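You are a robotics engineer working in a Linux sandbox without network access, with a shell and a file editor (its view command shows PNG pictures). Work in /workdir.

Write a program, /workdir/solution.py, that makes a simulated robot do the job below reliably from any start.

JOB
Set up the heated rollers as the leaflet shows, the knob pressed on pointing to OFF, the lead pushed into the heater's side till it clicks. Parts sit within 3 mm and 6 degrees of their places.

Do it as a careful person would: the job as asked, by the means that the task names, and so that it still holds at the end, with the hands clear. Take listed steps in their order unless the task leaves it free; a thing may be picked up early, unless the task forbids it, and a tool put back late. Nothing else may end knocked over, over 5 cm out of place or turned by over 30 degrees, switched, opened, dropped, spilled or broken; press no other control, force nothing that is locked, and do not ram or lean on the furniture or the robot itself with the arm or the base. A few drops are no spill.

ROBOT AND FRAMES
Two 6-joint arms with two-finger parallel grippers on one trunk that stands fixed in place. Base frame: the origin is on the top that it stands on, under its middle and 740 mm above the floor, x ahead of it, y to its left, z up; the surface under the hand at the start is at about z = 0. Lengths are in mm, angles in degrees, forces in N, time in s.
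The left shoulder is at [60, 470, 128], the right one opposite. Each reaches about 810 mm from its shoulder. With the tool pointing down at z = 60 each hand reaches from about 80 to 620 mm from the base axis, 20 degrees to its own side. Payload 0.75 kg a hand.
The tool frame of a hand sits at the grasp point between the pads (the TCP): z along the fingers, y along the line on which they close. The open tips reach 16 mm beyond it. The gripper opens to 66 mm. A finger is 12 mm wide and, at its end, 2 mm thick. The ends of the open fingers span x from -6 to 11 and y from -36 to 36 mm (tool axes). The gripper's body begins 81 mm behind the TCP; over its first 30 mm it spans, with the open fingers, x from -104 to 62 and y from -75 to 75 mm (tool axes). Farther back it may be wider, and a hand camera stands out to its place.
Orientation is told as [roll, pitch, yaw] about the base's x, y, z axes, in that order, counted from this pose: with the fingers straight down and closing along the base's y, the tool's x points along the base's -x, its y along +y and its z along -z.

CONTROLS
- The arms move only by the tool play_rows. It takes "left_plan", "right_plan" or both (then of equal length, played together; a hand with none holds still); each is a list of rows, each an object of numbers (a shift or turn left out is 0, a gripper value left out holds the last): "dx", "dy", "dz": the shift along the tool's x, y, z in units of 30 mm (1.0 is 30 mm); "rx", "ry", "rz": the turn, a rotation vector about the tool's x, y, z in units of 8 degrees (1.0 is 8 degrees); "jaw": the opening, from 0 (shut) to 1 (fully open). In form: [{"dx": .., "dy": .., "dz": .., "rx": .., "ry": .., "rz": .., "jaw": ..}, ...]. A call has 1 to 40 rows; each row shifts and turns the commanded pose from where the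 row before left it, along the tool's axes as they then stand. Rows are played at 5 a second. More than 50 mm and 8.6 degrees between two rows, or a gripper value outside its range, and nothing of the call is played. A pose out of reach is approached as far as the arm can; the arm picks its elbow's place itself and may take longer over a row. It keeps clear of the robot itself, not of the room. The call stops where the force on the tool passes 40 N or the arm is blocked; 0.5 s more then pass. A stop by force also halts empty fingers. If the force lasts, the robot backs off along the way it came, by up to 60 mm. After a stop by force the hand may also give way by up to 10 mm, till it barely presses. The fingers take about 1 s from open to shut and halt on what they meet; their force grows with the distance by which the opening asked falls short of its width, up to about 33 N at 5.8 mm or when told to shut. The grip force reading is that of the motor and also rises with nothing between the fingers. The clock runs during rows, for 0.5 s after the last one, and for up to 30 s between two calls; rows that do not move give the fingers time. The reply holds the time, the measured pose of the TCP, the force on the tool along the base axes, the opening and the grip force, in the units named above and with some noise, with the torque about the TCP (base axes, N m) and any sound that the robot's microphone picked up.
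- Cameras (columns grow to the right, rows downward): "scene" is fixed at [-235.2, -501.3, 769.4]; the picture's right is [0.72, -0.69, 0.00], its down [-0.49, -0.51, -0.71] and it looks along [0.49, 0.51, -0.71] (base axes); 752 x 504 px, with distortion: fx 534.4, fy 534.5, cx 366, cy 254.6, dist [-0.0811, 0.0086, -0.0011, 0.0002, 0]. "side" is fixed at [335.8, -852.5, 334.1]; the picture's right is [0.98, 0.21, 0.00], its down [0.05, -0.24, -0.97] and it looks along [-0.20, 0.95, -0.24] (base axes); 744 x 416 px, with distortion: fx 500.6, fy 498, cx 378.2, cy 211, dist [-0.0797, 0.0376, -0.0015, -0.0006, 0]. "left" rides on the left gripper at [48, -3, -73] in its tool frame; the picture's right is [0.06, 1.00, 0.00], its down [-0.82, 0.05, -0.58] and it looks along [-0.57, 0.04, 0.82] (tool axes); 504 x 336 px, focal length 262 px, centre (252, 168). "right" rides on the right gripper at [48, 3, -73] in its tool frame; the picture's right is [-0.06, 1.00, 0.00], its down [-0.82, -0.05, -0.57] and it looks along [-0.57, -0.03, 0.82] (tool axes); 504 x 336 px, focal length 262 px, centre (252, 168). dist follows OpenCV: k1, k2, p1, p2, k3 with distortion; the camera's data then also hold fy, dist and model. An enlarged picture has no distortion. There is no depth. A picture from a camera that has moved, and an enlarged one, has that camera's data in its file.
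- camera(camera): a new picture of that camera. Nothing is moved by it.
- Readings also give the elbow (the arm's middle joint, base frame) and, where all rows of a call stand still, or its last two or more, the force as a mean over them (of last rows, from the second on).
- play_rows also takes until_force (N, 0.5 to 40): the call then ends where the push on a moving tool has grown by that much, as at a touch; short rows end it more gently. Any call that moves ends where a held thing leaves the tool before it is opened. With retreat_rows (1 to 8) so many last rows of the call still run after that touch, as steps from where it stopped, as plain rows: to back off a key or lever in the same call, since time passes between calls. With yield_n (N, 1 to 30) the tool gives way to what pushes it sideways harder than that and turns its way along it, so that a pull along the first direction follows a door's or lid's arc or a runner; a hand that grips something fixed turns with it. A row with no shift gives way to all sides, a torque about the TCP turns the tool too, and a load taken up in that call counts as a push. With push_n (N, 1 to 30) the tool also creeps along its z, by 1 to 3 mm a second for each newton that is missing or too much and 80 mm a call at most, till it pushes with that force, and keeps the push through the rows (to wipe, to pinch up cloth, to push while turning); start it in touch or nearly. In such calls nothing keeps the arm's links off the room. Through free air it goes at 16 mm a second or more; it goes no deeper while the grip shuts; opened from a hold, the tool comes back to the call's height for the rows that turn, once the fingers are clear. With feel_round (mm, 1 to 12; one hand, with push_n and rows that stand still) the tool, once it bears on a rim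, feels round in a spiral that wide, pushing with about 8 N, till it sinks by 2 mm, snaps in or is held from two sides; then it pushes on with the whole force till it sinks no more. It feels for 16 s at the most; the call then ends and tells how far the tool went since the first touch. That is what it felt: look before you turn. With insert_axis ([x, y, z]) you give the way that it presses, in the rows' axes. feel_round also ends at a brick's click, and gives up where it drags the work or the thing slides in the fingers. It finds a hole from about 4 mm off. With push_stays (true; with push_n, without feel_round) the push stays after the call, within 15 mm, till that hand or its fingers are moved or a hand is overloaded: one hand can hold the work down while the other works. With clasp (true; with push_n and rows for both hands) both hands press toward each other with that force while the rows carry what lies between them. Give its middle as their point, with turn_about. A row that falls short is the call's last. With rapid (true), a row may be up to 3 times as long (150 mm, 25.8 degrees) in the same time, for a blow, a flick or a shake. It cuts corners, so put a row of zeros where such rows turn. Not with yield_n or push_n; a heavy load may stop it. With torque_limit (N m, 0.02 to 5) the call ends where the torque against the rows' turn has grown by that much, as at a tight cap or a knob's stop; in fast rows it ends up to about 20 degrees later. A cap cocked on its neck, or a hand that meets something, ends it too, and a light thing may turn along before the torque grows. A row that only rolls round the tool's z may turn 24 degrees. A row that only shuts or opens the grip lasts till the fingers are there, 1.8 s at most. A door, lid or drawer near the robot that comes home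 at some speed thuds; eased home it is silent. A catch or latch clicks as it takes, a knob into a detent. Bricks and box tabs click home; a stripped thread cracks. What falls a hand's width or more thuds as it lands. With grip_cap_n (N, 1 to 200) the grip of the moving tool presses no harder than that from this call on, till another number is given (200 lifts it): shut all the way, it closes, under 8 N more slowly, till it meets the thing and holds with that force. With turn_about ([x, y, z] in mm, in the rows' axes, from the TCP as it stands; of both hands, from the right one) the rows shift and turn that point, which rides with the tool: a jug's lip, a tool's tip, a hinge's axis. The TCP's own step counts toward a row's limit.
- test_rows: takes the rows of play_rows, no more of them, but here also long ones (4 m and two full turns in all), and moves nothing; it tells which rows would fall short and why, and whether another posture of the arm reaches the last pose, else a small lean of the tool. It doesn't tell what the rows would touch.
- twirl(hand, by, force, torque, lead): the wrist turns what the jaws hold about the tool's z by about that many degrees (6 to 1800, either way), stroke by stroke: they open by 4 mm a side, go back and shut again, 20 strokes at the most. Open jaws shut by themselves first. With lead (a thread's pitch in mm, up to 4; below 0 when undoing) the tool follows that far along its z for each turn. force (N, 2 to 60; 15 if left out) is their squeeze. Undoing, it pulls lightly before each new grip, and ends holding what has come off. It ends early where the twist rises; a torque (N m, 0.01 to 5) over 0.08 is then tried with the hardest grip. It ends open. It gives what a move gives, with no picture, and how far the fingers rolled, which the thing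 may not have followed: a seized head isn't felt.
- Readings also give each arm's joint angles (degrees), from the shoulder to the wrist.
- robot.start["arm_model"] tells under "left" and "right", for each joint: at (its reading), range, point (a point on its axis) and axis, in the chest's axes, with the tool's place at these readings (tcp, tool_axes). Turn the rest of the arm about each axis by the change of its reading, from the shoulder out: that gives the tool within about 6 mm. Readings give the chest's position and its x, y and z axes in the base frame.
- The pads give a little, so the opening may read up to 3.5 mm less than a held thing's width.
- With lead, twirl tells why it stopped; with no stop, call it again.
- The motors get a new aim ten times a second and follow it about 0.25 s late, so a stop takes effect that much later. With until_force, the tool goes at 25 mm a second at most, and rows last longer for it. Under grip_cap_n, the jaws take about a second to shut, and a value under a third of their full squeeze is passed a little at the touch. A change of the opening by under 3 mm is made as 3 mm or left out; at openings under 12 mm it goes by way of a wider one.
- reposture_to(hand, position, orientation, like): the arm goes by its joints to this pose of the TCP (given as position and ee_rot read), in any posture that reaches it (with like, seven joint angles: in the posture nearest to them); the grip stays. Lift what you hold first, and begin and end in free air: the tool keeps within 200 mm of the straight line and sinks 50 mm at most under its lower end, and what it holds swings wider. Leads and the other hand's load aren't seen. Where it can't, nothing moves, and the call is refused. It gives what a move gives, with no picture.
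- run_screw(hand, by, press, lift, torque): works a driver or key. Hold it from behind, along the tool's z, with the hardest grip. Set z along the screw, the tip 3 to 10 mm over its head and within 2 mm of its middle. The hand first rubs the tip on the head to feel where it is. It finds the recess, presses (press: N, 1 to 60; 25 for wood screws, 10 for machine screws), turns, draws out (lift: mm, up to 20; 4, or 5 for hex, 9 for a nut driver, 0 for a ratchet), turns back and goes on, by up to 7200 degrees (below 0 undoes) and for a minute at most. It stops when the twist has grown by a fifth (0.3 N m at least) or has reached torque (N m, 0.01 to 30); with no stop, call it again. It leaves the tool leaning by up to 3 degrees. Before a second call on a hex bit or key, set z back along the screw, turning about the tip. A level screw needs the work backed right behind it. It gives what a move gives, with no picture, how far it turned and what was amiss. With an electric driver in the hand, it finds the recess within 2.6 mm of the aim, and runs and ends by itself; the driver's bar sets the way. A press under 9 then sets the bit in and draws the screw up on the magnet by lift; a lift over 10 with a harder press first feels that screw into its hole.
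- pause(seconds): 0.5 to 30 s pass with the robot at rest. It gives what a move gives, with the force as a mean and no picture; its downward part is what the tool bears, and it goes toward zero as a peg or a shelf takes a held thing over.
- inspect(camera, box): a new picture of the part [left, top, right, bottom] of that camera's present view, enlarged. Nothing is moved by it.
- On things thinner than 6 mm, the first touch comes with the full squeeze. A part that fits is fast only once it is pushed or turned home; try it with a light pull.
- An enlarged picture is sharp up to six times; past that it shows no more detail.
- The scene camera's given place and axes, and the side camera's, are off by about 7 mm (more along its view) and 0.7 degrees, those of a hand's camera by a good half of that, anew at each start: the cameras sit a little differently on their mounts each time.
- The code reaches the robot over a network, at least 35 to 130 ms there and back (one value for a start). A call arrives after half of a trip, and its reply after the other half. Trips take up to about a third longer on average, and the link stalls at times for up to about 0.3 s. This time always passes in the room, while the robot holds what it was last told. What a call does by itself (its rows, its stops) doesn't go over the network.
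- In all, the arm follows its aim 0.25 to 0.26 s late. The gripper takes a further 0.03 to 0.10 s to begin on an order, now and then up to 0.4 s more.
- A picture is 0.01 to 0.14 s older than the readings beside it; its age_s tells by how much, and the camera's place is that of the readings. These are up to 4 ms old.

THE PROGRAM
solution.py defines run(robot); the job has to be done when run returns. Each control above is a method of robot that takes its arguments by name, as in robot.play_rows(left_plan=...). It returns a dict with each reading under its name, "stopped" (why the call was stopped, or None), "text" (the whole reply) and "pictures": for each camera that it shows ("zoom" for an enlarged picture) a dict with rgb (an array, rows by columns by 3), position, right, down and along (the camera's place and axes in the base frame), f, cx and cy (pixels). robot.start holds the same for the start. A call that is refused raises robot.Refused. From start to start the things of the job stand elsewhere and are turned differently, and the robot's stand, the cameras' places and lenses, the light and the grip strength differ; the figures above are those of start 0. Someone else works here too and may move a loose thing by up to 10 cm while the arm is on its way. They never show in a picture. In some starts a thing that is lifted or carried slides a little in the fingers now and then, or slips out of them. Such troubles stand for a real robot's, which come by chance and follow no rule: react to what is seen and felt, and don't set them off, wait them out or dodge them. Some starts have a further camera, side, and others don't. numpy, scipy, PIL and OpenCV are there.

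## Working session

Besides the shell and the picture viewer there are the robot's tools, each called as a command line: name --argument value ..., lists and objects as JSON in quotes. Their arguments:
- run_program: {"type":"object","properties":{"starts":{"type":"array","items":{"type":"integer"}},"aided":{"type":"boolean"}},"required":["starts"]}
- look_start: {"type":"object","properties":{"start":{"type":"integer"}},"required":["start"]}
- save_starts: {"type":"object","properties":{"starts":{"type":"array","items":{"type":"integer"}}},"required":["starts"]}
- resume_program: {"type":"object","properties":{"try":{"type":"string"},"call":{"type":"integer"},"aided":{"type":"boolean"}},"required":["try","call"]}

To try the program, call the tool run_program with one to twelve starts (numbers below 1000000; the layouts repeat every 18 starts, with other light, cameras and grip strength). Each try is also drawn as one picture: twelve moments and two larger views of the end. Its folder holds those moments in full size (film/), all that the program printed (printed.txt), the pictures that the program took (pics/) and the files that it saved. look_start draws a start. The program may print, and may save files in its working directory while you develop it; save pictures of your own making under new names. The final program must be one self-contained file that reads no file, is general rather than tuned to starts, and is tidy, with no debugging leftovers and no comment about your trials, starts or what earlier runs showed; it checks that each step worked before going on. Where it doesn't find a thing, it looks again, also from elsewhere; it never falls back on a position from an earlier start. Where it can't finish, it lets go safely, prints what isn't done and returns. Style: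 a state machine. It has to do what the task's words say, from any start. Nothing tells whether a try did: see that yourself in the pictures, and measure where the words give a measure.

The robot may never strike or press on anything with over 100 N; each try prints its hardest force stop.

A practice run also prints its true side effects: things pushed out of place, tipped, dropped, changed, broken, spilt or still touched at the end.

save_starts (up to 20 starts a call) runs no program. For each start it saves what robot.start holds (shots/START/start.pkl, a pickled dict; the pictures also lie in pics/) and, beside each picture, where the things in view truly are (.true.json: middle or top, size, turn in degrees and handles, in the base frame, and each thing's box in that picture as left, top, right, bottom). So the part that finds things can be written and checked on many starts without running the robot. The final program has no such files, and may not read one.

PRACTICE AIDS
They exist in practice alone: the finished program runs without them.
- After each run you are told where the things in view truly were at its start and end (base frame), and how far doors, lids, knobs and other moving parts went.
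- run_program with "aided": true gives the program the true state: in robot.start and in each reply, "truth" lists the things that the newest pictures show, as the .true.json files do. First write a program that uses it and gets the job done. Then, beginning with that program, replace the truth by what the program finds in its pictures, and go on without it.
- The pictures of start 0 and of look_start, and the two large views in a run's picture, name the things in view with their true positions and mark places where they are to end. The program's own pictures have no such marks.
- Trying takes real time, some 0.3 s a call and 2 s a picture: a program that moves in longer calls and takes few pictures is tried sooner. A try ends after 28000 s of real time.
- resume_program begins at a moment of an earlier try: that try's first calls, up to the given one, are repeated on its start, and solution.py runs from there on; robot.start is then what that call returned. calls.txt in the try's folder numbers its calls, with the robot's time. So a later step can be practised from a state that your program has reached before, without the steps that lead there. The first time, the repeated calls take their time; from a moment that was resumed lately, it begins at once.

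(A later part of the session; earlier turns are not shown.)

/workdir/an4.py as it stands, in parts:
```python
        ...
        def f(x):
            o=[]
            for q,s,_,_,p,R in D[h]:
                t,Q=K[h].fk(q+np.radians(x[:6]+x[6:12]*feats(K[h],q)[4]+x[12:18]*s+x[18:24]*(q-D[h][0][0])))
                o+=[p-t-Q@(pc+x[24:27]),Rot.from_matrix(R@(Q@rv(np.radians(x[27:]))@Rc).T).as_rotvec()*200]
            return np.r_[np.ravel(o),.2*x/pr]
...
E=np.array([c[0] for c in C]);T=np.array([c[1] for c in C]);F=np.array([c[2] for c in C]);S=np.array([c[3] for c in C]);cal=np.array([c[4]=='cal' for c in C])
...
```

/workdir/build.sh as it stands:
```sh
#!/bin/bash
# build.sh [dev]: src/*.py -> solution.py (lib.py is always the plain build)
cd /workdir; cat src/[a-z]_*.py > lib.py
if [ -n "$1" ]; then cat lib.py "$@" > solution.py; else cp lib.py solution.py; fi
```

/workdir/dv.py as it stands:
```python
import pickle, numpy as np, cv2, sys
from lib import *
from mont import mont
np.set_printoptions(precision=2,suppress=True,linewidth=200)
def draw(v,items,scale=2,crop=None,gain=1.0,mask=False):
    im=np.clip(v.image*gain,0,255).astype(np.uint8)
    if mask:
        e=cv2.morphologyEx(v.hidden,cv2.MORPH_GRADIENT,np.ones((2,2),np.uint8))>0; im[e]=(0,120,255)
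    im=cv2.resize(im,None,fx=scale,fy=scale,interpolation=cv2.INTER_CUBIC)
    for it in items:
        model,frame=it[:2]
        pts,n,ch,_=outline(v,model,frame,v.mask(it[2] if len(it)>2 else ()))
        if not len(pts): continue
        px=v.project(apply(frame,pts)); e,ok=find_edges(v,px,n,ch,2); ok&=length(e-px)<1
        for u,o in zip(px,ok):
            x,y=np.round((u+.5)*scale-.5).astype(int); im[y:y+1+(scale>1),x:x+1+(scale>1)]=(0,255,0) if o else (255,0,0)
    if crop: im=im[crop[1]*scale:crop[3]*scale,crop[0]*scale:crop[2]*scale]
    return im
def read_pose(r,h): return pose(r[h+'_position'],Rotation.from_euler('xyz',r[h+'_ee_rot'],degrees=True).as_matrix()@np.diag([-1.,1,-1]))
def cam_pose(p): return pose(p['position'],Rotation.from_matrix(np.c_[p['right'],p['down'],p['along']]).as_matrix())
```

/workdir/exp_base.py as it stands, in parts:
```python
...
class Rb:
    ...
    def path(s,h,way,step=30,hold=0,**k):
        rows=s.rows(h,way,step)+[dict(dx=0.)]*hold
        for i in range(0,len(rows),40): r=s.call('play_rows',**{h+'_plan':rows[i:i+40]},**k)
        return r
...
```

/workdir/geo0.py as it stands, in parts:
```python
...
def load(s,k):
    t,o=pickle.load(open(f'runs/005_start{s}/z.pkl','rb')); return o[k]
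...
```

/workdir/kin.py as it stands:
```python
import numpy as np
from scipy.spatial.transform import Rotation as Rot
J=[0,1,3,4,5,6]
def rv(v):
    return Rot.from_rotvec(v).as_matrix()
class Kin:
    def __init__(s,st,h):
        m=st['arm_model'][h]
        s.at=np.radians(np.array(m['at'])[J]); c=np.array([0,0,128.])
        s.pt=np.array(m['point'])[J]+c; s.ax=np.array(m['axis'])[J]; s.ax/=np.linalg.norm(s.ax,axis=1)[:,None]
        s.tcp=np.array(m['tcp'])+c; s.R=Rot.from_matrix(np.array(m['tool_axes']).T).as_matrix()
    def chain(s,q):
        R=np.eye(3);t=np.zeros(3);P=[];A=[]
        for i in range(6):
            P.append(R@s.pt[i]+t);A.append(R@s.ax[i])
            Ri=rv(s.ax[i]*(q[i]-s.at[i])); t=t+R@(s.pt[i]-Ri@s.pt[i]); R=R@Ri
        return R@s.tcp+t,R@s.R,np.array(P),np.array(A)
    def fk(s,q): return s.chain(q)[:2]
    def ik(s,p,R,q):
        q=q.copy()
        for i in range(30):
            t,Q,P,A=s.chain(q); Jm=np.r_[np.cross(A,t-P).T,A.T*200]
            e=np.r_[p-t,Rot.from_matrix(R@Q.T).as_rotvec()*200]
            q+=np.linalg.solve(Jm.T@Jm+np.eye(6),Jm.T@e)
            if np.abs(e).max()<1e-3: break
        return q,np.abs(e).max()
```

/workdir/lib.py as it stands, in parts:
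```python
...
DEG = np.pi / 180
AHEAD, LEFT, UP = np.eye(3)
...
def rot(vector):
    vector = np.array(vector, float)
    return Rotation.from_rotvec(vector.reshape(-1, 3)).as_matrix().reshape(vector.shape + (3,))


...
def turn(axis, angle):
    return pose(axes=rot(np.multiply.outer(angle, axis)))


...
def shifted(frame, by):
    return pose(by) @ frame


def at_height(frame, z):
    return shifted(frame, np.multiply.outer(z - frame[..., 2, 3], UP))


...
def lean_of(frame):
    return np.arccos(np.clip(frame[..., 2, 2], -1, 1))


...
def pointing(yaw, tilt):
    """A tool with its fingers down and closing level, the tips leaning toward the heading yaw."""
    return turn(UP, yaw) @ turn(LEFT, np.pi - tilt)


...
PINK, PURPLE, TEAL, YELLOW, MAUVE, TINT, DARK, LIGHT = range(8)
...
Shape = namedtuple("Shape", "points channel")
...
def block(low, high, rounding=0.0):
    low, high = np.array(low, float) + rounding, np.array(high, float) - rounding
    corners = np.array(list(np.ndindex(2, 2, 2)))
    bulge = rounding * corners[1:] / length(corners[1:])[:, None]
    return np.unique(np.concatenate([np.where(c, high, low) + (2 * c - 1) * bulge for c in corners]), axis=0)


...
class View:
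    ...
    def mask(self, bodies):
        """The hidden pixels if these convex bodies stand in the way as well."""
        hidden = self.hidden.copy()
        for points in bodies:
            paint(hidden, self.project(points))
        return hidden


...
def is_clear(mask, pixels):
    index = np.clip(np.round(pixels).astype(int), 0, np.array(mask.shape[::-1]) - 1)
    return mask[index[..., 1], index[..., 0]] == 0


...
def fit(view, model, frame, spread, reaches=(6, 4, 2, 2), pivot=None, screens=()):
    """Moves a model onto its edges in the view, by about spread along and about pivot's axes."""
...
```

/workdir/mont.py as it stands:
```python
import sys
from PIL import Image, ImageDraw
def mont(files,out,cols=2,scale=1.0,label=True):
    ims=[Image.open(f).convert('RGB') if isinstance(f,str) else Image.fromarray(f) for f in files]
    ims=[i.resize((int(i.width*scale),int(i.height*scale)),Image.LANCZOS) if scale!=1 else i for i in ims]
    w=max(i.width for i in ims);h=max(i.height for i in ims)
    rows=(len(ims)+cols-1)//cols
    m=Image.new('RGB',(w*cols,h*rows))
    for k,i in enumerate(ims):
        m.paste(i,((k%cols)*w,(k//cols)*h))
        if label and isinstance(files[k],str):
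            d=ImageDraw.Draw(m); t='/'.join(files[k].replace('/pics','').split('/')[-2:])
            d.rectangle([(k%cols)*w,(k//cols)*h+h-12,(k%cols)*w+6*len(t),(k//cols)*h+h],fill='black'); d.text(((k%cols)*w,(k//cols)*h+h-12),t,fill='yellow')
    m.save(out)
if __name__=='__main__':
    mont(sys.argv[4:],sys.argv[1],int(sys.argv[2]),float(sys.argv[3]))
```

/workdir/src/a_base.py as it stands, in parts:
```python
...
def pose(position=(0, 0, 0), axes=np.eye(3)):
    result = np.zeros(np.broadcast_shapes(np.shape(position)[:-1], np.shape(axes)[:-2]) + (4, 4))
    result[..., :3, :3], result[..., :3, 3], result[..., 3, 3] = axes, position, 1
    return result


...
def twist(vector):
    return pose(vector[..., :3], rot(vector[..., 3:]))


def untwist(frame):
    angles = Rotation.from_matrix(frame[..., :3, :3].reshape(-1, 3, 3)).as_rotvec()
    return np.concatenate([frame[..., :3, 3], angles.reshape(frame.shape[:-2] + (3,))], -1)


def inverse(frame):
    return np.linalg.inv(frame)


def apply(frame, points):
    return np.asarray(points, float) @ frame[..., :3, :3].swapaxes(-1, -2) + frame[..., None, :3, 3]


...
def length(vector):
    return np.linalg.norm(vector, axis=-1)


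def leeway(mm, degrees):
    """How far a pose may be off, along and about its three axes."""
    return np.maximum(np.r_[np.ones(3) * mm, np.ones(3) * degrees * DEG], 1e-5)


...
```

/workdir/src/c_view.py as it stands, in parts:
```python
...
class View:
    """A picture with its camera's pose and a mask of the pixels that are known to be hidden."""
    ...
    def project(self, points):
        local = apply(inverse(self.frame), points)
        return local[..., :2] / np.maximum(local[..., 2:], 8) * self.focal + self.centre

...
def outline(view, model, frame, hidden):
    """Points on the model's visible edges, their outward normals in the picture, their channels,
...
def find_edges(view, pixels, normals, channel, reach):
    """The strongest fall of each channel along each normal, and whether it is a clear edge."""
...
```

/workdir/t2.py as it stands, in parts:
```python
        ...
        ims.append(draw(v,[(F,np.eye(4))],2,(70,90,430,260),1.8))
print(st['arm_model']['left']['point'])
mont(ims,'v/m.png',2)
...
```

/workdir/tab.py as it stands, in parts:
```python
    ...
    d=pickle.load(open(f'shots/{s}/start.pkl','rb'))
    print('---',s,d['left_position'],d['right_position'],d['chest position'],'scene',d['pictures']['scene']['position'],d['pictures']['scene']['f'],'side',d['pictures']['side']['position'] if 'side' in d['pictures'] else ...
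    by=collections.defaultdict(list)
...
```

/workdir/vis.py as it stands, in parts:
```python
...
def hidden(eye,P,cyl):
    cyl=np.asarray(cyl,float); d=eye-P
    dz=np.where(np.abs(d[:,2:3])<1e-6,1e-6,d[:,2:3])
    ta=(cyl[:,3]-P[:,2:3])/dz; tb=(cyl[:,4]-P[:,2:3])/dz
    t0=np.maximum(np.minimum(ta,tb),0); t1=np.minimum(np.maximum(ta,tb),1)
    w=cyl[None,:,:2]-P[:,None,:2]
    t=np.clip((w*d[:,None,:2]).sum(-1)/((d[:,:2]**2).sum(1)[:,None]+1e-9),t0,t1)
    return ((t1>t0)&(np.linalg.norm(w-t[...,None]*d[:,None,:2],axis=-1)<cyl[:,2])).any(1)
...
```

View /workdir/v/m.png

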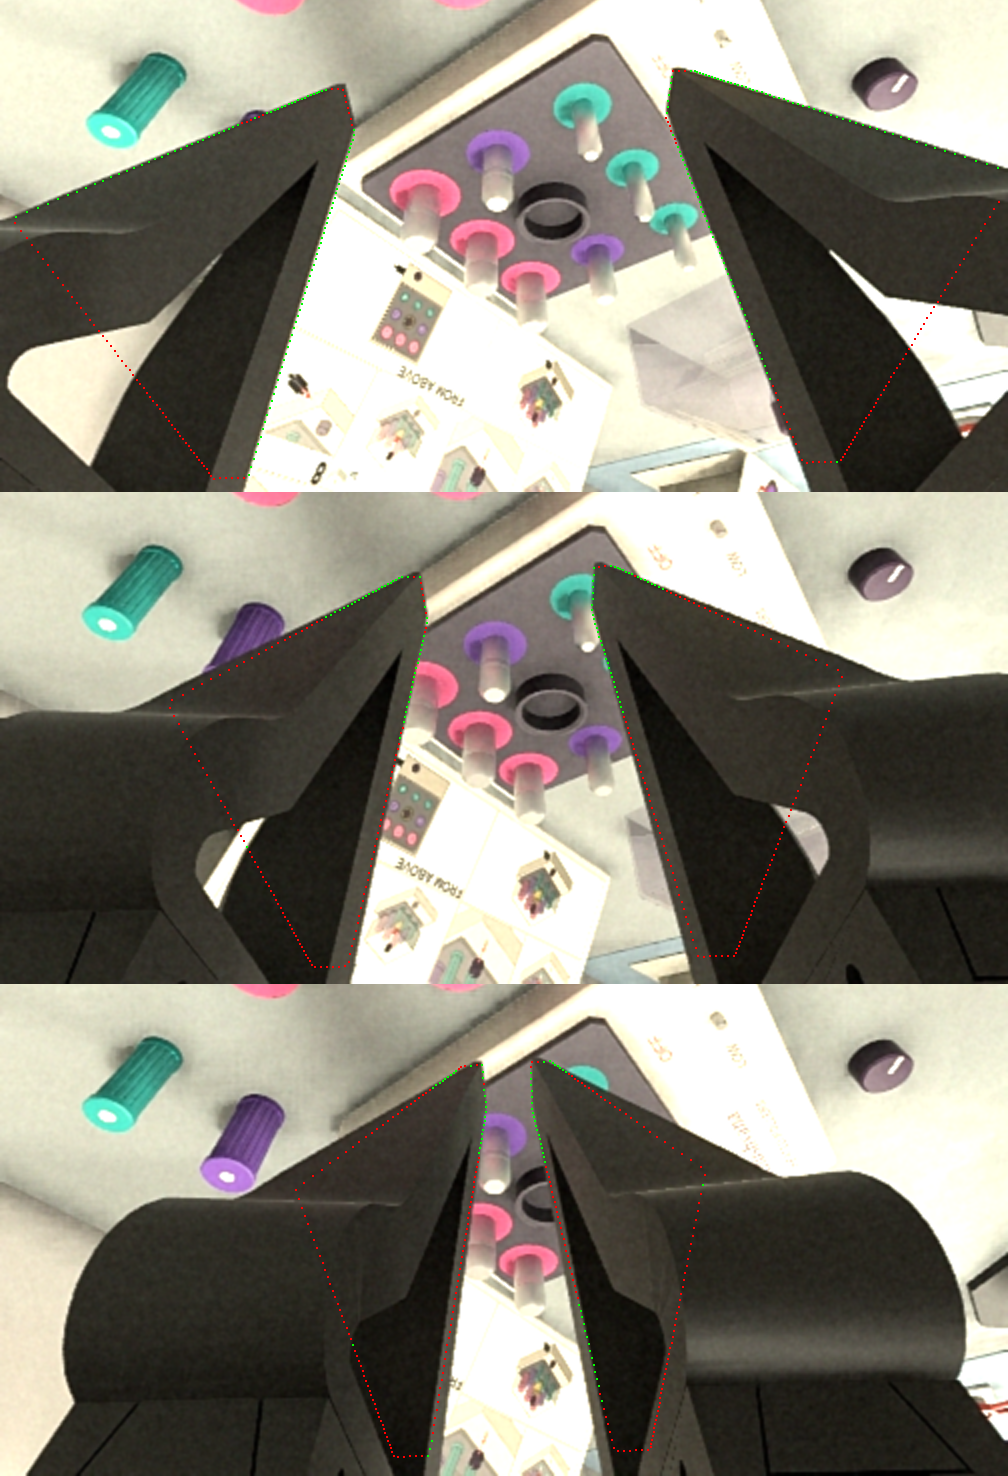

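```bash
cd /workdir && cat > t3.py <<'E'
from dv import *
MP={'left':(48,-2.7,-73.3),'right':(47.7,2.7,-72.8)}
def mk(p,r,h,gap):
    m=inverse(read_pose(r,h))@cam_pose(p); m[:3,3]=MP[h]; v=View(p,m); v.gap=gap; v.hidden[270:]=1; e=int(185-1.7*gap); v.hidden[:,:e]=1; v.hidden[:,-e:]=1; return v
G=[]
for s in range(18):
    st=pickle.load(open(f'shots/{s}/start.pkl','rb'))
    for h in('left','right'): G.append([mk(st['pictures'][h],st,h,66)])
st,L=pickle.load(open('runs/007_start7/log.pkl','rb'))
for s in(7,2):
  st,L=pickle.load(open(f'runs/007_start{s}/log.pkl','rb'))
  for t,n,k,r,c in L:
    if n=='camera': G[2*s+1].append(mk(r['pictures']['right'],last,'right',last['right_finger_gap']))
    if 'time' in r:last=r
def model(x,gap):
    P=np.array([(x[0],x[5],x[8]),(x[1],x[5],x[9]),(x[1],x[2],x[9]),(x[6],x[3],-40),(x[7],x[4],-40),(x[6],x[4],-40)])+(0,gap/2,0)
    return [Shape(P*(1,sg,1),DARK) for sg in(-1,1)]
x=np.array([-1,10,4,6,18,1.,-22,32,16,16]); N=len(x); sp=leeway(2.5,.3); F=[np.eye(4)]*36
for it in range(9):
    A=np.zeros((N,N));b=np.zeros(N);C=[]
    for gi,g_ in enumerate(G):
        v=g_[0]; M=v.frame
        if it<4:
            fs=[fit(v,model(x,66),M@pose((a,c,0))@inverse(M),sp,(16,10,6,3),pivot=M) for a in(-2,2) for c in(-3,3)]; F[gi]=max(fs,key=lambda f:f.support).frame
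        ch=untwist(inverse(M)@F[gi]@M); E=[]
        for v in g_:
            v.frame=M
            pts,n,c,_=outline(v,model(x,v.gap),F[gi],v.hidden); e,ok=find_edges(v,v.project(apply(F[gi],pts)),n,c,6 if it<5 else 3); E.append(e[ok])
        def res(z):
            T=M@twist(z[N:])@inverse(M); O=[]
            for v,e in zip(g_,E):
                o=[]
                for s in model(z[:N],v.gap):
                    u=v.project(apply(T,s.points)); u=u[cv2.convexHull(u.astype(np.float32),returnPoints=False).ravel()]; d=np.roll(u,-1,0)-u; n=d[:,::-1]*(1,-1)/length(d)[:,None]
                    o.append(((e[:,None]-u)*n).sum(-1).max(1))
                O.append(np.min(o,0))
            return np.concatenate(O)
        for k in range(3):
            z=np.r_[x,ch]; r=res(z); J=np.array([(res(z+d*1e-4)-r)/1e-4 for d in np.eye(N+6)]); w=1/(1+(r/(2 if it<5 else 1))**2)**2
            H=J*w@J.T+np.diag(np.r_[np.zeros(N),sp**-2]); g=J*w@r+np.r_[np.zeros(N),ch/sp**2]
            ch=ch-np.linalg.solve(H[N:,N:],g[N:])
        F[gi]=M@twist(ch)@inverse(M);C.append(np.r_[ch*[1,1,1,57.3,57.3,57.3],np.median(abs(r))])
        K=H[:N,N:]@np.linalg.inv(H[N:,N:]); A+=H[:N,:N]-K@H[N:,:N]; b+=g[:N]-K@g[N:]
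    x-=np.linalg.solve(A+np.eye(N)*.02,b); C=np.array(C); print(x,C.mean(0),C.std(0))
print(C[::2].mean(0),C[1::2].mean(0),np.sort(C[:,6]),C[8],C[9])
ims=[]
for v in G[15][1:]:
    v.hidden[3:-3,3:-3]=0;ims.append(draw(v,[(model(x,v.gap),F[15])],2,(0,110,504,270),1.5))
mont(ims,'v/m.png',1)
for i in(8,9): print((inverse(F[i])@G[i][0].frame)[:3,3])
E
python3 t3.py; python3 an4.py 2>&1 | grep -A5 -E '\+flex' 
```

```text
[ -2.46   8.69   4.05   5.68  14.     0.6  -21.19  29.27  13.65  13.58] [ 0.47  1.43 -0.91 -0.72 -0.03  0.08  0.67] [2.46 2.7  4.76 0.27 0.23 0.38 0.23]
[ -2.1    7.84   4.45   5.48  15.08   0.32 -20.77  26.14  12.08  14.27] [ 0.37  1.61 -1.08  0.33  0.01  0.03  0.42] [2.53 2.47 4.39 0.32 0.29 0.34 0.15]
[ -1.39   8.05   4.3    5.01  16.76   0.2  -19.24  22.98  11.08  14.23] [-0.16  1.56 -1.21  0.69  0.1  -0.11  0.49] [2.32 2.78 4.91 0.34 0.35 0.49 0.17]
[ -1.37   8.12   3.36   5.    18.25   0.12 -19.38  21.3   11.74  13.09] [ 0.18 -0.44  2.02  0.33  0.1  -0.05  0.22] [2.48 2.07 4.77 0.27 0.3  0.41 0.05]
[ -1.05   8.63   2.43   5.32  22.45   0.01 -20.37  20.8   14.55  14.7 ] [ 0.2  -1.77  2.68  0.07  0.09 -0.04  0.12] [2.52 2.1  4.8  0.25 0.34 0.4  0.04]
[ -0.97   8.84   2.03   5.46  25.05  -0.02 -20.81  20.39  15.52  15.6 ] [ 0.29 -0.55  0.86  0.05  0.05  0.    0.14] [2.47 2.19 4.7  0.18 0.29 0.29 0.06]
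[ -0.96   8.87   1.92   5.47  25.55  -0.02 -20.82  20.25  15.51  15.58] [0.32 0.03 0.02 0.01 0.04 0.01 0.1 ] [2.46 2.25 4.67 0.17 0.3  0.27 0.04]
[ -0.96   8.87   1.92   5.47  25.58  -0.02 -20.83  20.25  15.49  15.52] [ 0.31  0.03 -0.    0.    0.04  0.01  0.09] [2.46 2.27 4.67 0.17 0.29 0.27 0.03]
[ -0.97   8.88   1.9    5.47  25.61  -0.02 -20.83  20.23  15.48  15.5 ] [0.32 0.03 0.01 0.01 0.03 0.02 0.09] [2.45 2.27 4.67 0.17 0.28 0.26 0.03]
[ 0.87  0.31 -0.54 -0.   -0.19  0.09  0.09] [-0.22 -0.24  0.56  0.02  0.26 -0.05  0.1 ] [0.06 0.06 0.07 0.07 0.07 0.07 0.08 0.08 0.08 0.08 0.08 0.08 0.08 0.08 0.09 0.09 0.09 0.09 0.09 0.09 0.1  0.1  0.1  0.1  0.1  0.1  0.1  0.1  0.11 0.11 0.11 0.12 0.12 0.12 0.17 0.19] [ 0.61 -0.41 -0.7  -0.15 -0.1   0.3   0.08] [ 0.81 -0.24  1.37  0.16  0.39 -0.47  0.1 ]
[ 47.23  -3.27 -72.96]
[ 48.35   1.93 -74.05]
left +flex [0.335 0.496 0.299 0.321 0.294 0.228]
[[-0.211 -1.15   3.324  2.158 -0.94   0.931]
 [-0.     0.083 -0.715  0.398  1.249  0.027]
 [ 0.    -0.     0.     0.    -0.    -0.   ]
 [ 0.    -0.    -0.     0.    -0.    -0.   ]
 [-0.787 -0.469  4.679 -0.09   0.117 -0.019]]
--
right +flex [0.298 0.338 0.18  0.235 0.192 0.157]
[[ 0.361  1.538 -1.776 -2.236  1.801  1.975]
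 [ 0.    -0.076  0.217  0.017 -0.401  0.02 ]
 [-0.     0.     0.    -0.    -0.     0.   ]
 [-0.     0.     0.     0.    -0.    -0.   ]
 [-0.251 -1.615 -2.931 -0.038  0.017  0.076]]
```

View /workdir/v/m.png

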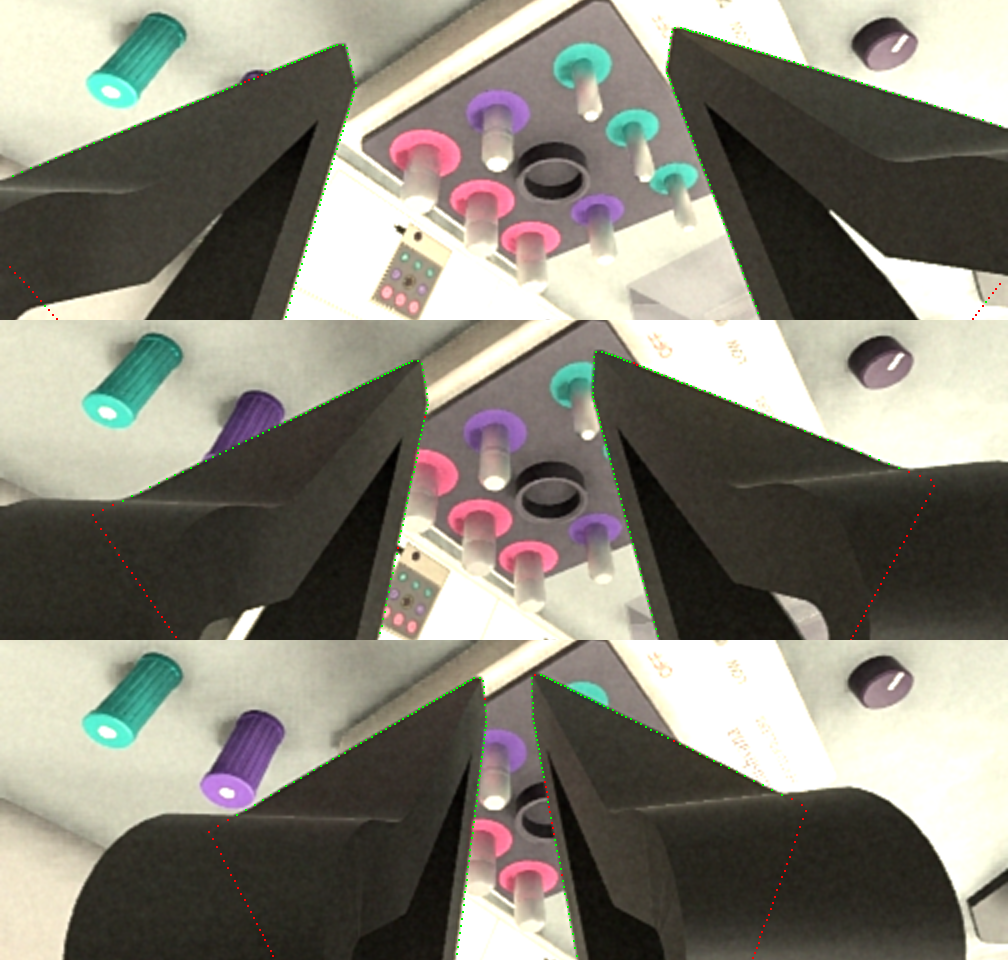

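```bash
cd /workdir
cat > src/d_arm.py <<'E'
# ---------------------------------------------------------------- the arm's geometry

UPPER_ARM, FOREARM, HAND = (59.55, 0, 300), 300, 199.75
JOINT_AXES = np.array([UP, LEFT, LEFT, UP, LEFT, UP])
JOINT_STEPS = pose([(0, 0, 0), (0, 0, 0), UPPER_ARM, (0, 0, 0), (0, 0, FOREARM), (0, 0, HAND)])
# Weights in N that hang on the joints: the link, the weight and its place on that link.
WEIGHTS = [(1, 7.8, (30, 0, 150)), (2, 3.4, (0, 0, 100)), (3, 3.9, (0, 0, 250)),
           (4, 1.2, (0, 0, 45)), (5, 7.4, (-10, 0, -90))]
OPEN = 66


def links(joints):
    """The frame of each link from the shoulder; the last one is the tool's."""
    frames = [np.eye(4)]
    for index in range(6):
        frames.append(frames[-1] @ JOINT_STEPS[index] @ turn(JOINT_AXES[index], joints[..., index]))
    return frames[1:]


def forward(joints):
    return links(joints)[-1]


def backward(tool):
    """The joint angles, elbow up, for a tool pose from the shoulder; stretched if out of reach."""
    wrist = tool[..., :3, 3] - HAND * tool[..., :3, 2]
    upper, kink = length(UPPER_ARM), np.arctan2(UPPER_ARM[0], UPPER_ARM[2])
    span = np.clip(length(wrist), 50, upper + FOREARM - 1e-3)
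    swing = np.arctan2(wrist[..., 1], wrist[..., 0])
    elbow = np.arccos((span ** 2 - upper ** 2 - FOREARM ** 2) / (2 * upper * FOREARM)) + kink
    shoulder = (np.arctan2(length(wrist[..., :2]), wrist[..., 2]) - kink
                - np.arccos((upper ** 2 + span ** 2 - FOREARM ** 2) / (2 * upper * span)))
    hand = turn(LEFT, -shoulder - elbow) @ turn(UP, -swing) @ tool
    return np.stack([swing, shoulder, elbow, np.arctan2(hand[..., 1, 2], hand[..., 0, 2]),
                     lean_of(hand), np.arctan2(hand[..., 2, 1], -hand[..., 2, 0])], -1)


def gravity_torques(joints):
    frames, torques = links(joints), np.zeros(joints.shape)
    for link, weight, place in WEIGHTS:
        centre = apply(frames[link], [place])[..., 0, :]
        for index in range(1, min(link, 4) + 1):
            moment = np.cross(centre - frames[index][..., :3, 3], -weight * UP) / 1000
            torques[..., index] += (moment * (frames[index][..., :3, :3] @ JOINT_AXES[index])).sum(-1)
    return torques


def trailing(joints, way):
    """How far the soft joints stay behind their aim when they last moved the given way."""
    torques = gravity_torques(joints)
    friction = np.array([0.22, 0.1, 0.2, 0.17, 0.14, 0.2]) + abs(torques) * (0, 0.09, 0.055, 0, 0.1, 0)
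    return (way * friction - torques * (0, 0.14, 0.13, 0.3, 0.55, 0)) * DEG


def fingers(gap):
    wedge = np.array([(-1, 0, 15.5), (8.9, 0, 15.5), (8.9, 1.9, 15.5),
                      (-20.8, 5.5, -40), (-20.8, 25.6, -40), (20.2, 25.6, -40)])
    return [(wedge + LEFT * gap / 2) * (1, side, 1) for side in (-1, 1)]


def finger_screens(gap):
    """What the fingers and their carriages hide from the hand's camera, with a margin."""
    margin = block([-0.7] * 3, [0.7] * 3)
    carriage = block((-27, 5.5 + gap / 2, -62), (24, 80 + gap / 2, -38))
    return ([(wedge[:, None] + margin).reshape(-1, 3) for wedge in fingers(gap)]
            + [carriage * (1, side, 1) for side in (-1, 1)])


class Calibration:
    """Where the tool truly is for given joint readings, learnt from pictures of the heater.

    Its values are the shoulder's place, the joints' offsets, their give under load, and a
    shift and turn of the tool.
    """

    SPREAD = np.r_[2000, 2000, 4, np.array([90, 2.5, 2.5, 2.5, 2.5, 2.5]) * DEG,
                   np.array([1e-3, 0.2, 0.4, 0.7, 0.7, 1e-3]) * DEG, leeway((1, 1, 3), 0.4)]

    def __init__(self, shoulder):
        self.nominal = np.r_[shoulder, np.zeros(18)]
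        self.values = self.nominal.copy()
        self.sightings = []

    def tool(self, joints, values=None):
        values = self.values if values is None else values
        true = joints + values[..., 3:9] + values[..., 9:15] * gravity_torques(joints)
        return shifted(forward(true) @ twist(values[..., 15:]), values[..., :3])

    def joints(self, tool):
        true = backward(turn(UP, -self.values[3]) @ shifted(tool, -self.values[:3])
                        @ inverse(twist(self.values[15:])))
        true[..., 1:] -= self.values[4:9]
        joints = true
        for _ in range(2):
            joints = true - self.values[9:15] * gravity_torques(joints)
        return joints

    def learn(self, joints, tool, information):
        """Adds a sighting of the tool and fits anew, trusting those most that are like this one."""
        self.sightings.append((joints, inverse(tool), np.linalg.inv(information + np.diag(leeway(200, 60) ** -2))))
        postures, undo, scatter = map(np.array, zip(*self.sightings))
        unlike = 1 + 4 * np.minimum(length((postures - joints) * (1, 1, 1, 1, 1, 0.5)), 1)
        weights = np.linalg.inv(scatter + np.diag(leeway(0.15, 0.04) ** 2) * unlike[:, None, None] ** 2)
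        nudges = np.r_[np.zeros((1, 21)), np.eye(21) * 1e-4][:, None]
        for _ in range(12):
            miss = untwist(undo @ self.tool(postures, self.values + nudges))
            slope, miss = (miss[1:] - miss[0]) / 1e-4, miss[0]
            odd = np.einsum("vi,vij,vj->v", miss, weights, miss)
            weighted = np.einsum("pvi,vij,v->pvj", slope, weights, 1 / (1 + odd / (30 + 3 * np.median(odd))))
            step = np.linalg.solve(
                np.einsum("pvi,qvi->pq", weighted, slope) + np.diag(self.SPREAD ** -2),
                np.einsum("pvi,vi->p", weighted, miss) + (self.values - self.nominal) / self.SPREAD ** 2)
            self.values -= step
            if abs(step).max() < 0.01:
                break


# ---------------------------------------------------------------- moving an arm

FINGERS_DOWN = np.diag([-1.0, 1, -1])
READ_JOINTS = [0, 1, 3, 4, 5, 6]


class Setback(Exception):
    """A step did not work out; the job looks again and retries."""


class Arm:
    """One arm with its camera. It aims beyond each wanted pose by what the joints will trail."""

    def __init__(self, robot, name):
        self.robot, self.name = robot, name
        self.side = 1 if name == "left" else -1
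        self.signs = np.array([-self.side, 1, 1, -self.side, 1, -self.side])
        self.shoulder = np.add(robot.start["chest position"], robot.start["arm_model"][name]["point"][1])
        self.calibration = Calibration(self.shoulder)
        self.aim = None
        self.way, self.bias = np.zeros(6), np.zeros(6)
        self.heard = ""
        self.read(robot.start)
        picture = robot.start["pictures"][name]
        axes = Rotation.from_matrix(np.c_[picture["right"], picture["down"], picture["along"]]).as_matrix()
        self.mount = inverse(forward(self.joints)) @ pose(picture["position"] - self.shoulder, axes)

    def read(self, reply):
        axes = Rotation.from_euler("xyz", reply[self.name + "_ee_rot"], degrees=True).as_matrix()
        self.joints = backward(pose(reply[self.name + "_position"] - self.shoulder, axes @ FINGERS_DOWN))
        self.gap = reply[self.name + "_finger_gap"]

    @property
    def tool(self):
        return self.calibration.tool(self.joints)

    def picture(self):
        return self.robot.camera(camera=self.name)["pictures"][self.name]

    def view(self, picture=None, joints=None):
        tool = self.tool if joints is None else self.calibration.tool(joints)
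        view = View(picture or self.picture(), tool @ self.mount)
        view.hidden = view.mask(apply(tool, points) for points in finger_screens(self.gap))
        return view

    def find_mount(self, pictures):
        """Measures how the camera sits from the outline of the open fingers."""
        model, fits = [Shape(wedge, DARK) for wedge in fingers(self.gap)], []
        for picture in pictures:
            view = View(picture, self.mount)
            view.hidden[270:] = view.hidden[:, :70] = view.hidden[:, -70:] = 1
            for start in block((-2, -2.5, 0), (2, 2.5, 0)):
                guess = self.mount @ pose(start) @ inverse(self.mount)
                fits.append(fit(view, model, guess, leeway(5, 0.3), (16, 10, 6, 4, 2, 2), self.mount))
        best = max(fits, key=lambda found: found.support)
        if best.support > 0.6:
            self.mount = inverse(best.frame) @ self.mount

    def anchor(self):
        """Sets the aim to a known pose, so that later rows can be reckoned from it."""
        self.way[:] = self.bias[:] = 0
        joints = self.joints + trailing(self.joints, self.way)
        self.aim = forward(joints)
        angles = Rotation.from_matrix(self.aim[:3, :3] @ FINGERS_DOWN).as_euler("xyz", degrees=True)
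        try:
            self.read(self.robot.reposture_to(
                hand=self.name, position=(self.aim[:3, 3] + self.shoulder).tolist(),
                orientation=angles.tolist(), like=np.insert(joints * self.signs / DEG, 2, 0).tolist()))
        except self.robot.Refused:
            pass

    def play(self, rows, **options):
        for first in range(0, len(rows), 40):
            reply = self.robot.play_rows(**{self.name + "_plan": rows[first:first + 40]}, **options)
            self.read(reply)
            self.heard += reply["text"]
            if reply["stopped"]:
                self.way[:] = self.bias[:] = 0
                self.aim = forward(self.joints + trailing(self.joints, self.way))
                raise Setback(f"the {self.name} arm was stopped: {reply['stopped']}")

    def follow(self, path, free=True):
        """Plays a row for each set of joint angles. In free air, what is missed corrects the aim."""
        rows, last = [], self.joints
        for joints in path:
            moving = abs(joints - last) > 0.04 * DEG
            self.way = np.where(moving, np.sign(joints - last), self.way)
            last = np.where(moving, joints, last)
            aim = forward(joints + trailing(joints, self.way) + self.bias)
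            step = untwist(inverse(self.aim) @ aim)
            count = int(max(length(step[:3]) / 48, length(step[3:]) / (8.4 * DEG))) + 1
            for share in np.arange(count) / count:
                row = np.r_[step[:3] @ rot(step[3:] * share) / 30, step[3:] / (8 * DEG)] / count
                rows.append(dict(zip(("dx", "dy", "dz", "rx", "ry", "rz"), row.tolist())))
            self.aim = aim
        self.play(rows + [{"dx": 0.0}])
        if free:
            self.bias = np.clip(self.bias + path[-1] - self.joints, -1.5 * DEG, 1.5 * DEG)

    def line(self, start, end, pace):
        """Joint angles along a straight way, about pace mm a row and easing in and out."""
        shift = end[:3, 3] - start[:3, 3]
        angles = untwist(inverse(start) @ end)[3:]
        shares = eased(max(length(shift), 200 * length(angles)) / pace)[:, None]
        return self.calibration.joints(pose(start[:3, 3] + shares * shift, start[:3, :3] @ rot(shares * angles)))

    def move(self, target, pace=15, free=True):
        self.follow(self.line(self.tool, target, pace), free)

    def travel(self, target, height, pace=28):
        """Rises to the height, swings round at no less than that and comes down to the target."""
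        start = self.tool
        above, over = (at_height(frame, max(height, frame[2, 3])) for frame in (start, target))
        first, last = self.calibration.joints(np.array([above, over]))
        swing = self.calibration.tool(np.linspace(first, last, 21))
        steps = untwist(inverse(swing[:-1]) @ swing[1:])
        shares = eased(20 * max(length(steps[:, :3]).max(), 260 * length(steps[:, 3:]).max()) / pace)
        swing = at_height(self.calibration.tool(first + shares[:, None] * (last - first)),
                          above[2, 3] + shares * (over[2, 3] - above[2, 3]))
        self.bias /= 2
        self.follow(np.r_[self.line(start, above, 0.7 * pace), self.calibration.joints(swing),
                          self.line(over, target, 0.6 * pace)])

    def settle(self, target, point, tolerance):
        """Corrects in small steps till a point that rides on the tool is within the tolerance."""
        for _ in range(5):
            miss = (apply(target, [point]) - apply(self.tool, [point]))[0]
            if length(miss / tolerance) < 1:
                break
            self.move(target, 3)

    def posture(self, swing, radius, height, yaw, tilt):
        """A tool pose told from the shoulder, in degrees toward the middle of the table."""
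        nominal = (turn(UP, -self.side * swing * DEG) @ pose((radius, 0, height - self.shoulder[2]))
                   @ pointing(-self.side * yaw * DEG, tilt * DEG))
        return self.calibration.tool(backward(nominal))


def eased(rows):
    """Shares of a way for at least so many rows, the first and last ones shorter."""
    time = np.linspace(0, 1, int(rows) + 2)[1:]
    return time - 0.5 * np.sin(2 * np.pi * time) / (2 * np.pi)


E
./build.sh; cat > t4.py <<'E'
from dv import *
class R: pass
r=R(); r.start=pickle.load(open('shots/0/start.pkl','rb'))
A=[Arm(r,h) for h in('left','right')]
for a in A: print(a.joints*a.signs/DEG, r.start[a.name+'_joint angles'])
X=np.stack(np.meshgrid(np.arange(660,-40,-4),np.arange(600,-600,-4),indexing='ij'),-1)
SURVEY=[(20,230,300,0,-12),(35,360,290,-75,0),(50,250,310,0,-12),(80,260,300,0,-12),(75,400,290,-60,5),(58,470,270,0,15),(50,450,270,70,10)]
cov=np.zeros(X.shape[:2]+(3,))
for a in A:
    for s in SURVEY:
        T=a.posture(*s); q=a.calibration.joints(T); print(s,q/DEG,T[:3,3])
        v=a.view(r.start['pictures'][a.name],q); ok=1
        h=cv2.dilate(v.hidden,np.ones((25,25),np.uint8))
        for z in(0,62): 
            P=np.dstack([X,0*X[...,0]+z]); ok=ok*is_clear(h,v.project(P))*(length(P-v.frame[:3,3])<600)
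        cov[...,a.side>0 and 1 or 0]+=ok*50
im=np.clip(cov,0,255).astype(np.uint8); im[15::25,::2]=255; im[::2,::25]=255
mont([im],'v/m.png',1,3)
E
python3 t4.py
```

```text
[ 53.95  27.54  50.39   0.01 103.07  53.64] [54.0, 27.6, 0.0, 50.2, 0.0, 103.2, 53.6]
[ 38.08  -3.    83.32   0.12 100.47  37.9 ] [38.0, -3.0, 0.0, 83.3, 0.1, 100.5, 37.8]
(20, 230, 300, 0, -12) [-20.   -15.34  93.37   0.   113.97   0.  ] [276.13 391.24 300.  ]
(35, 360, 290, -75, 0) [-35.     1.37  76.47   0.   102.15 -75.  ] [354.89 263.41 290.  ]
(50, 250, 310, 0, -12) [-50.   -11.2   87.42  -0.   115.77  -0.  ] [220.7  278.39 310.  ]
(80, 260, 300, 0, -12) [-80.    -9.75  87.91   0.   113.84  -0.  ] [105.15 213.85 300.  ]
(75, 400, 290, -60, 5) [-77.21   7.93  68.19   4.51 101.51 -61.21] [163.53  83.53 290.  ]
(58, 470, 270, 0, 15) [-58.    12.56  66.88  -0.    85.56   0.  ] [309.06  71.32 270.  ]
(50, 450, 270, 70, 10) [-45.75  17.68  58.66  -9.8  100.77  72.18] [349.25 125.18 270.  ]
(20, 230, 300, 0, -12) [ 20.   -15.34  93.37  -0.   113.97  -0.  ] [ 276.13 -391.44  300.  ]
(35, 360, 290, -75, 0) [ 35.     1.37  76.47  -0.   102.15  75.  ] [ 354.89 -263.61  290.  ]
(50, 250, 310, 0, -12) [ 50.   -11.2   87.42   0.   115.77   0.  ] [ 220.7  -278.59  310.  ]
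(80, 260, 300, 0, -12) [ 80.    -9.75  87.91  -0.   113.84   0.  ] [ 105.15 -214.05  300.  ]
(75, 400, 290, -60, 5) [ 77.21   7.93  68.19  -4.51 101.51  61.21] [163.53 -83.73 290.  ]
(58, 470, 270, 0, 15) [58.   12.56 66.88  0.   85.56 -0.  ] [309.06 -71.52 270.  ]
(50, 450, 270, 70, 10) [ 45.75  17.68  58.66   9.8  100.77 -72.18] [ 349.25 -125.38  270.  ]
```

View /workdir/v/m.png

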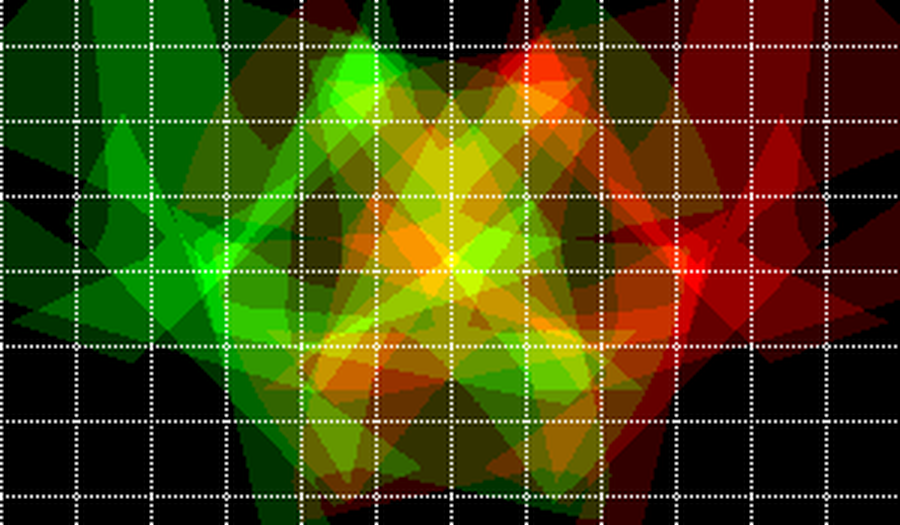

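```bash
cd /workdir && cat > t4.py <<'E'
from dv import *
import itertools
class R: pass
r=R(); r.start=pickle.load(open('shots/0/start.pkl','rb'))
a=Arm(r,'right')
X=np.stack(np.meshgrid(np.arange(600,-20,-10),np.arange(200,-480,-10),indexing='ij'),-1)
want=(X[...,1]<40)*(length(X-(60,-470))>160)*(X[...,0]<590)*~((X[...,0]>500)&(X[...,1]>-40))
C=[]
for s in itertools.product(range(15,96,10),(150,220,290,360,430),(300,),(-90,-45,0,45,90),(-15,0,15)):
    T=a.posture(*s); q=a.calibration.joints(T)/DEG
    if q[4]>118 or q[2]<40 or length(T[:2,3])<200 or T[0,3]>450: continue
    v=a.view(r.start['pictures'][a.name],q*DEG); ok=1
    h=cv2.dilate(v.hidden,np.ones((37,37),np.uint8))
    for z in(0,62): 
        P=np.dstack([X,0*X[...,0]+z]); ok=ok*is_clear(h,v.project(P))*(length(P-v.frame[:3,3])<520)
    C.append((s,ok))
M=np.array([c[1] for c in C],np.int8); val=np.array([0,1,1.4,1.5,1.5,1.5,1.5,1.5,1.5])
for N in(5,6):
  sel=[0]*N
  for it in range(5):
    for i in range(N):
        rest=M[[s for j,s in enumerate(sel) if j!=i]].sum(0); sel[i]=(val[M+rest]*want).sum((1,2)).argmax()
  cov=M[sel].sum(0); print(sorted(C[i][0] for i in sel),(cov[want]>0).mean(),(cov[want]>1).mean())
mont([np.dstack([cov*60,cov*60,want*100]).astype(np.uint8)],'v/m.png',1,6)
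E
python3 t4.py
```

```text
[(15, 220, 300, 0, -15), (35, 360, 300, 45, -15), (55, 360, 300, -45, -15), (75, 220, 300, 0, -15), (85, 220, 300, 0, -15)] 0.9873039581777446 0.6971620612397311
[(15, 220, 300, 0, -15), (25, 360, 300, 45, -15), (45, 290, 300, 45, -15), (55, 360, 300, -45, -15), (65, 290, 300, 90, -15), (85, 220, 300, 0, -15)] 0.9873039581777446 0.8603435399551904
```

```bash
cd /workdir && df -h . | tail -1; ls runs/007_start7 runs/007_start7/pics; du -sh runs/*; head -5 runs/007_start7/calls.txt; python3 -c "
import pickle
st,L=pickle.load(open('runs/007_start7/log.pkl','rb'))
for t,n,k,r,c in L:
    if n=='camera': print(r['truth']); print(r['text']); break
print([ (n,r['text'][:200]) for t,n,k,r,c in L if n=='reposture_to'][0])
print(L[0][3].get('truth'))
"
```

```text
/dev/vda        252G  1.7G   80G   3% /
runs/007_start7:
calls.txt
film
film.png
log.pkl
pics
printed.txt
solution.py

runs/007_start7/pics:
000_left.json
000_left.png
000_right.json
000_right.png
000_scene.json
000_scene.png
000_side.json
000_side.png
077_right.json
077_right.png
079_right.json
079_right.png
081_right.json
081_right.png
085_zoom.json
085_zoom.png
088_zoom.json
088_zoom.png
1.5M	runs/002_start7
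17M	runs/003_start7
5.6M	runs/004_start0
5.6M	runs/004_start13
5.1M	runs/004_start15
5.7M	runs/004_start2
46M	runs/005_start13
45M	runs/005_start2
46M	runs/005_start7
45M	runs/006_start4
15M	runs/007_start2
15M	runs/007_start7
9.2M	runs/008_start7
1 2.4 s play_rows
2 4.4 s play_rows
3 5.2 s reposture_to
4 6.4 s play_rows
5 7.4 s play_rows
[{'name': 'large heated roller', 'centre': [394.0, -189.0, 31.0], 'size': [38.0, 38.0, 62.0], 'yaw': 87.0, 'tilt': 0, 'foot_top_z': [0.0, 62.0]}, {'name': 'large heated roller', 'centre': [323.0, -140.0, 31.0], 'size': [38.0, 38.0, 62.0], 'yaw': -139.0, 'tilt': 0, 'foot_top_z': [0.0, 62.0]}, {'name': 'large heated roller', 'centre': [293.0, -265.0, 31.0], 'size': [38.0, 38.0, 62.0], 'yaw': 91.0, 'tilt': 0, 'foot_top_z': [0.0, 62.0]}, {'name': 'medium heated roller', 'centre': [525.0, -118.0, 31.0], 'size': [31.0, 31.0, 62.0], 'yaw': 33.0, 'tilt': 0, 'foot_top_z': [0.0, 62.0]}, {'name': 'medium heated roller', 'centre': [175.0, -316.0, 31.0], 'size': [31.0, 31.0, 62.0], 'yaw': 24.0, 'tilt': 0, 'foot_top_z': [0.0, 62.0]}, {'name': 'small heated roller', 'centre': [128.0, -233.0, 31.0], 'size': [25.0, 25.0, 62.0], 'yaw': 120.0, 'tilt': 0, 'foot_top_z': [0.0, 62.0]}, {'name': 'small heated roller', 'centre': [534.0, -185.0, 31.0], 'size': [25.0, 25.0, 62.0], 'yaw': 66.0, 'tilt': 0, 'foot_top_z': [0.0, 62.0]}, {'name': 'small heated roller', 'centre': [116.0, -135.0, 31.0], 'size': [25.0, 25.0, 62.0], 'yaw': 40.0, 'tilt': 0, 'foot_top_z': [0.0, 62.0]}, {'name': 'pin cup', 'centre': [187.0, -130.0, 25.0], 'size': [36.0, 36.0, 50.0], 'yaw': 36.0, 'tilt': 0, 'foot_top_z': [0.0, 50.0]}, {'name': 'clear cover', 'centre': [340.0, 338.0, 53.0], 'size': [188.0, 188.0, 106.0], 'yaw': -78.0, 'tilt': 0, 'foot_top_z': [0.0, 106.0]}, {'name': 'heat knob',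 'centre': [176.0, 92.0, 9.0], 'size': [30.0, 30.0, 18.0], 'yaw': 137.0, 'tilt': 0, 'foot_top_z': [0.0, 18.0]}, {'name': 'lead connector', 'centre': [247.0, -156.0, 8.0], 'size': [22.0, 16.0, 46.0], 'yaw': -6.0, 'tilt': 90, 'foot_top_z': [0.0, 16.0]}, {'name': 'roller heater', 'centre': [353.0, 20.0, 46.0], 'size': [204.0, 260.0, 92.0], 'yaw': -90.0, 'tilt': 0, 'foot_top_z': [0.0, 92.0]}, {'name': 'heater lead', 'centre': [383.0, -341.0, 3.0], 'corners': [[243.0, -331.0, 2.0], [630.0, -352.0, 9.0], [630.0, -352.0, 9.0], [243.0, -189.0, 8.0]], 'top_z': 9.0}, {'name': 'wide-tooth comb', 'centre': [334.0, -442.0, 19.0], 'size': [40.0, 6.0, 175.0], 'yaw': -90.0, 'tilt': 90, 'foot_top_z': [16.0, 22.0]}, {'name': 'wooden rest', 'centre': [333.0, -465.0, 8.0], 'size': [100.0, 180.0, 16.0], 'yaw': -90.0, 'tilt': 0, 'foot_top_z': [0.0, 16.0]}]
taken
('reposture_to', 'time: 5.2\nleft_position: [251.1, 329.3, 250.0]\nleft_ee_rot: [0.2, 0.4, -0.3]\nleft_wrist_force: [3.4, -2.6, 2.6]\nleft_torque: [-0.03, -0.14, 0.0]\nleft_finger_gap: 65.9\nleft_finger_force: 0.0\nleft_joint')
[{'name': 'large heated roller', 'centre': [394.0, -189.0, 31.0], 'size': [38.0, 38.0, 62.0], 'yaw': 87.0, 'tilt': 0, 'foot_top_z': [0.0, 62.0]}, {'name': 'large heated roller', 'centre': [323.0, -140.0, 31.0], 'size': [38.0, 38.0, 62.0], 'yaw': -139.0, 'tilt': 0, 'foot_top_z': [0.0, 62.0]}, {'name': 'large heated roller', 'centre': [293.0, -265.0, 31.0], 'size': [38.0, 38.0, 62.0], 'yaw': 91.0, 'tilt': 0, 'foot_top_z': [0.0, 62.0]}, {'name': 'medium heated roller', 'centre': [525.0, -118.0, 31.0], 'size': [31.0, 31.0, 62.0], 'yaw': 33.0, 'tilt': 0, 'foot_top_z': [0.0, 62.0]}, {'name': 'medium heated roller', 'centre': [175.0, -316.0, 31.0], 'size': [31.0, 31.0, 62.0], 'yaw': 24.0, 'tilt': 0, 'foot_top_z': [0.0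, 62.0]}, {'name': 'small heated roller', 'centre': [128.0, -233.0, 31.0], 'size': [25.0, 25.0, 62.0], 'yaw': 120.0, 'tilt': 0, 'foot_top_z': [0.0, 62.0]}, {'name': 'small heated roller', 'centre': [534.0, -185.0, 31.0], 'size': [25.0, 25.0, 62.0], 'yaw': 66.0, 'tilt': 0, 'foot_top_z': [0.0, 62.0]}, {'name': 'small heated roller', 'centre': [116.0, -135.0, 31.0], 'size': [25.0, 25.0, 62.0], 'yaw': 40.0, 'tilt': 0, 'foot_top_z': [0.0, 62.0]}, {'name': 'pin cup', 'centre': [187.0, -130.0, 25.0], 'size': [36.0, 36.0, 50.0], 'yaw': 36.0, 'tilt': 0, 'foot_top_z': [0.0, 50.0]}, {'name': 'clear cover', 'centre': [340.0, 338.0, 53.0], 'size': [188.0, 188.0, 106.0], 'yaw': -78.0, 'tilt': 0, 'foot_top_z': [0.0, 106.0]}, {'name': 'heat knob', 'centre': [176.0, 92.0, 9.0], 'size': [30.0, 30.0, 18.0], 'yaw': 137.0, 'tilt': 0, 'foot_top_z': [0.0, 18.0]}, {'name': 'lead connector', 'centre': [247.0, -156.0, 8.0], 'size': [22.0, 16.0, 46.0], 'yaw': -6.0, 'tilt': 90, 'foot_top_z': [0.0, 16.0]}, {'name': 'heater lead', 'centre': [383.0, -341.0, 3.0], 'corners': [[243.0, -331.0, 2.0], [630.0, -352.0, 9.0], [630.0, -352.0, 9.0], [243.0, -189.0, 8.0]], 'top_z': 9.0}, {'name': 'wide-tooth comb', 'centre': [334.0, -442.0, 19.0], 'size': [40.0, 6.0, 175.0], 'yaw': -90.0, 'tilt': 90, 'foot_top_z': [16.0, 22.0]}, {'name': 'wooden rest', 'centre': [333.0, -465.0, 8.0], 'size': [100.0, 180.0, 16.0], 'yaw': -90.0, 'tilt': 0, 'foot_top_z': [0.0, 16.0]}, {'name': 'roller heater', 'centre': [353.0, 20.0, 46.0], 'size': [204.0, 260.0, 92.0], 'yaw': -90.0, 'tilt': 0, 'foot_top_z': [0.0, 92.0]}]
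```

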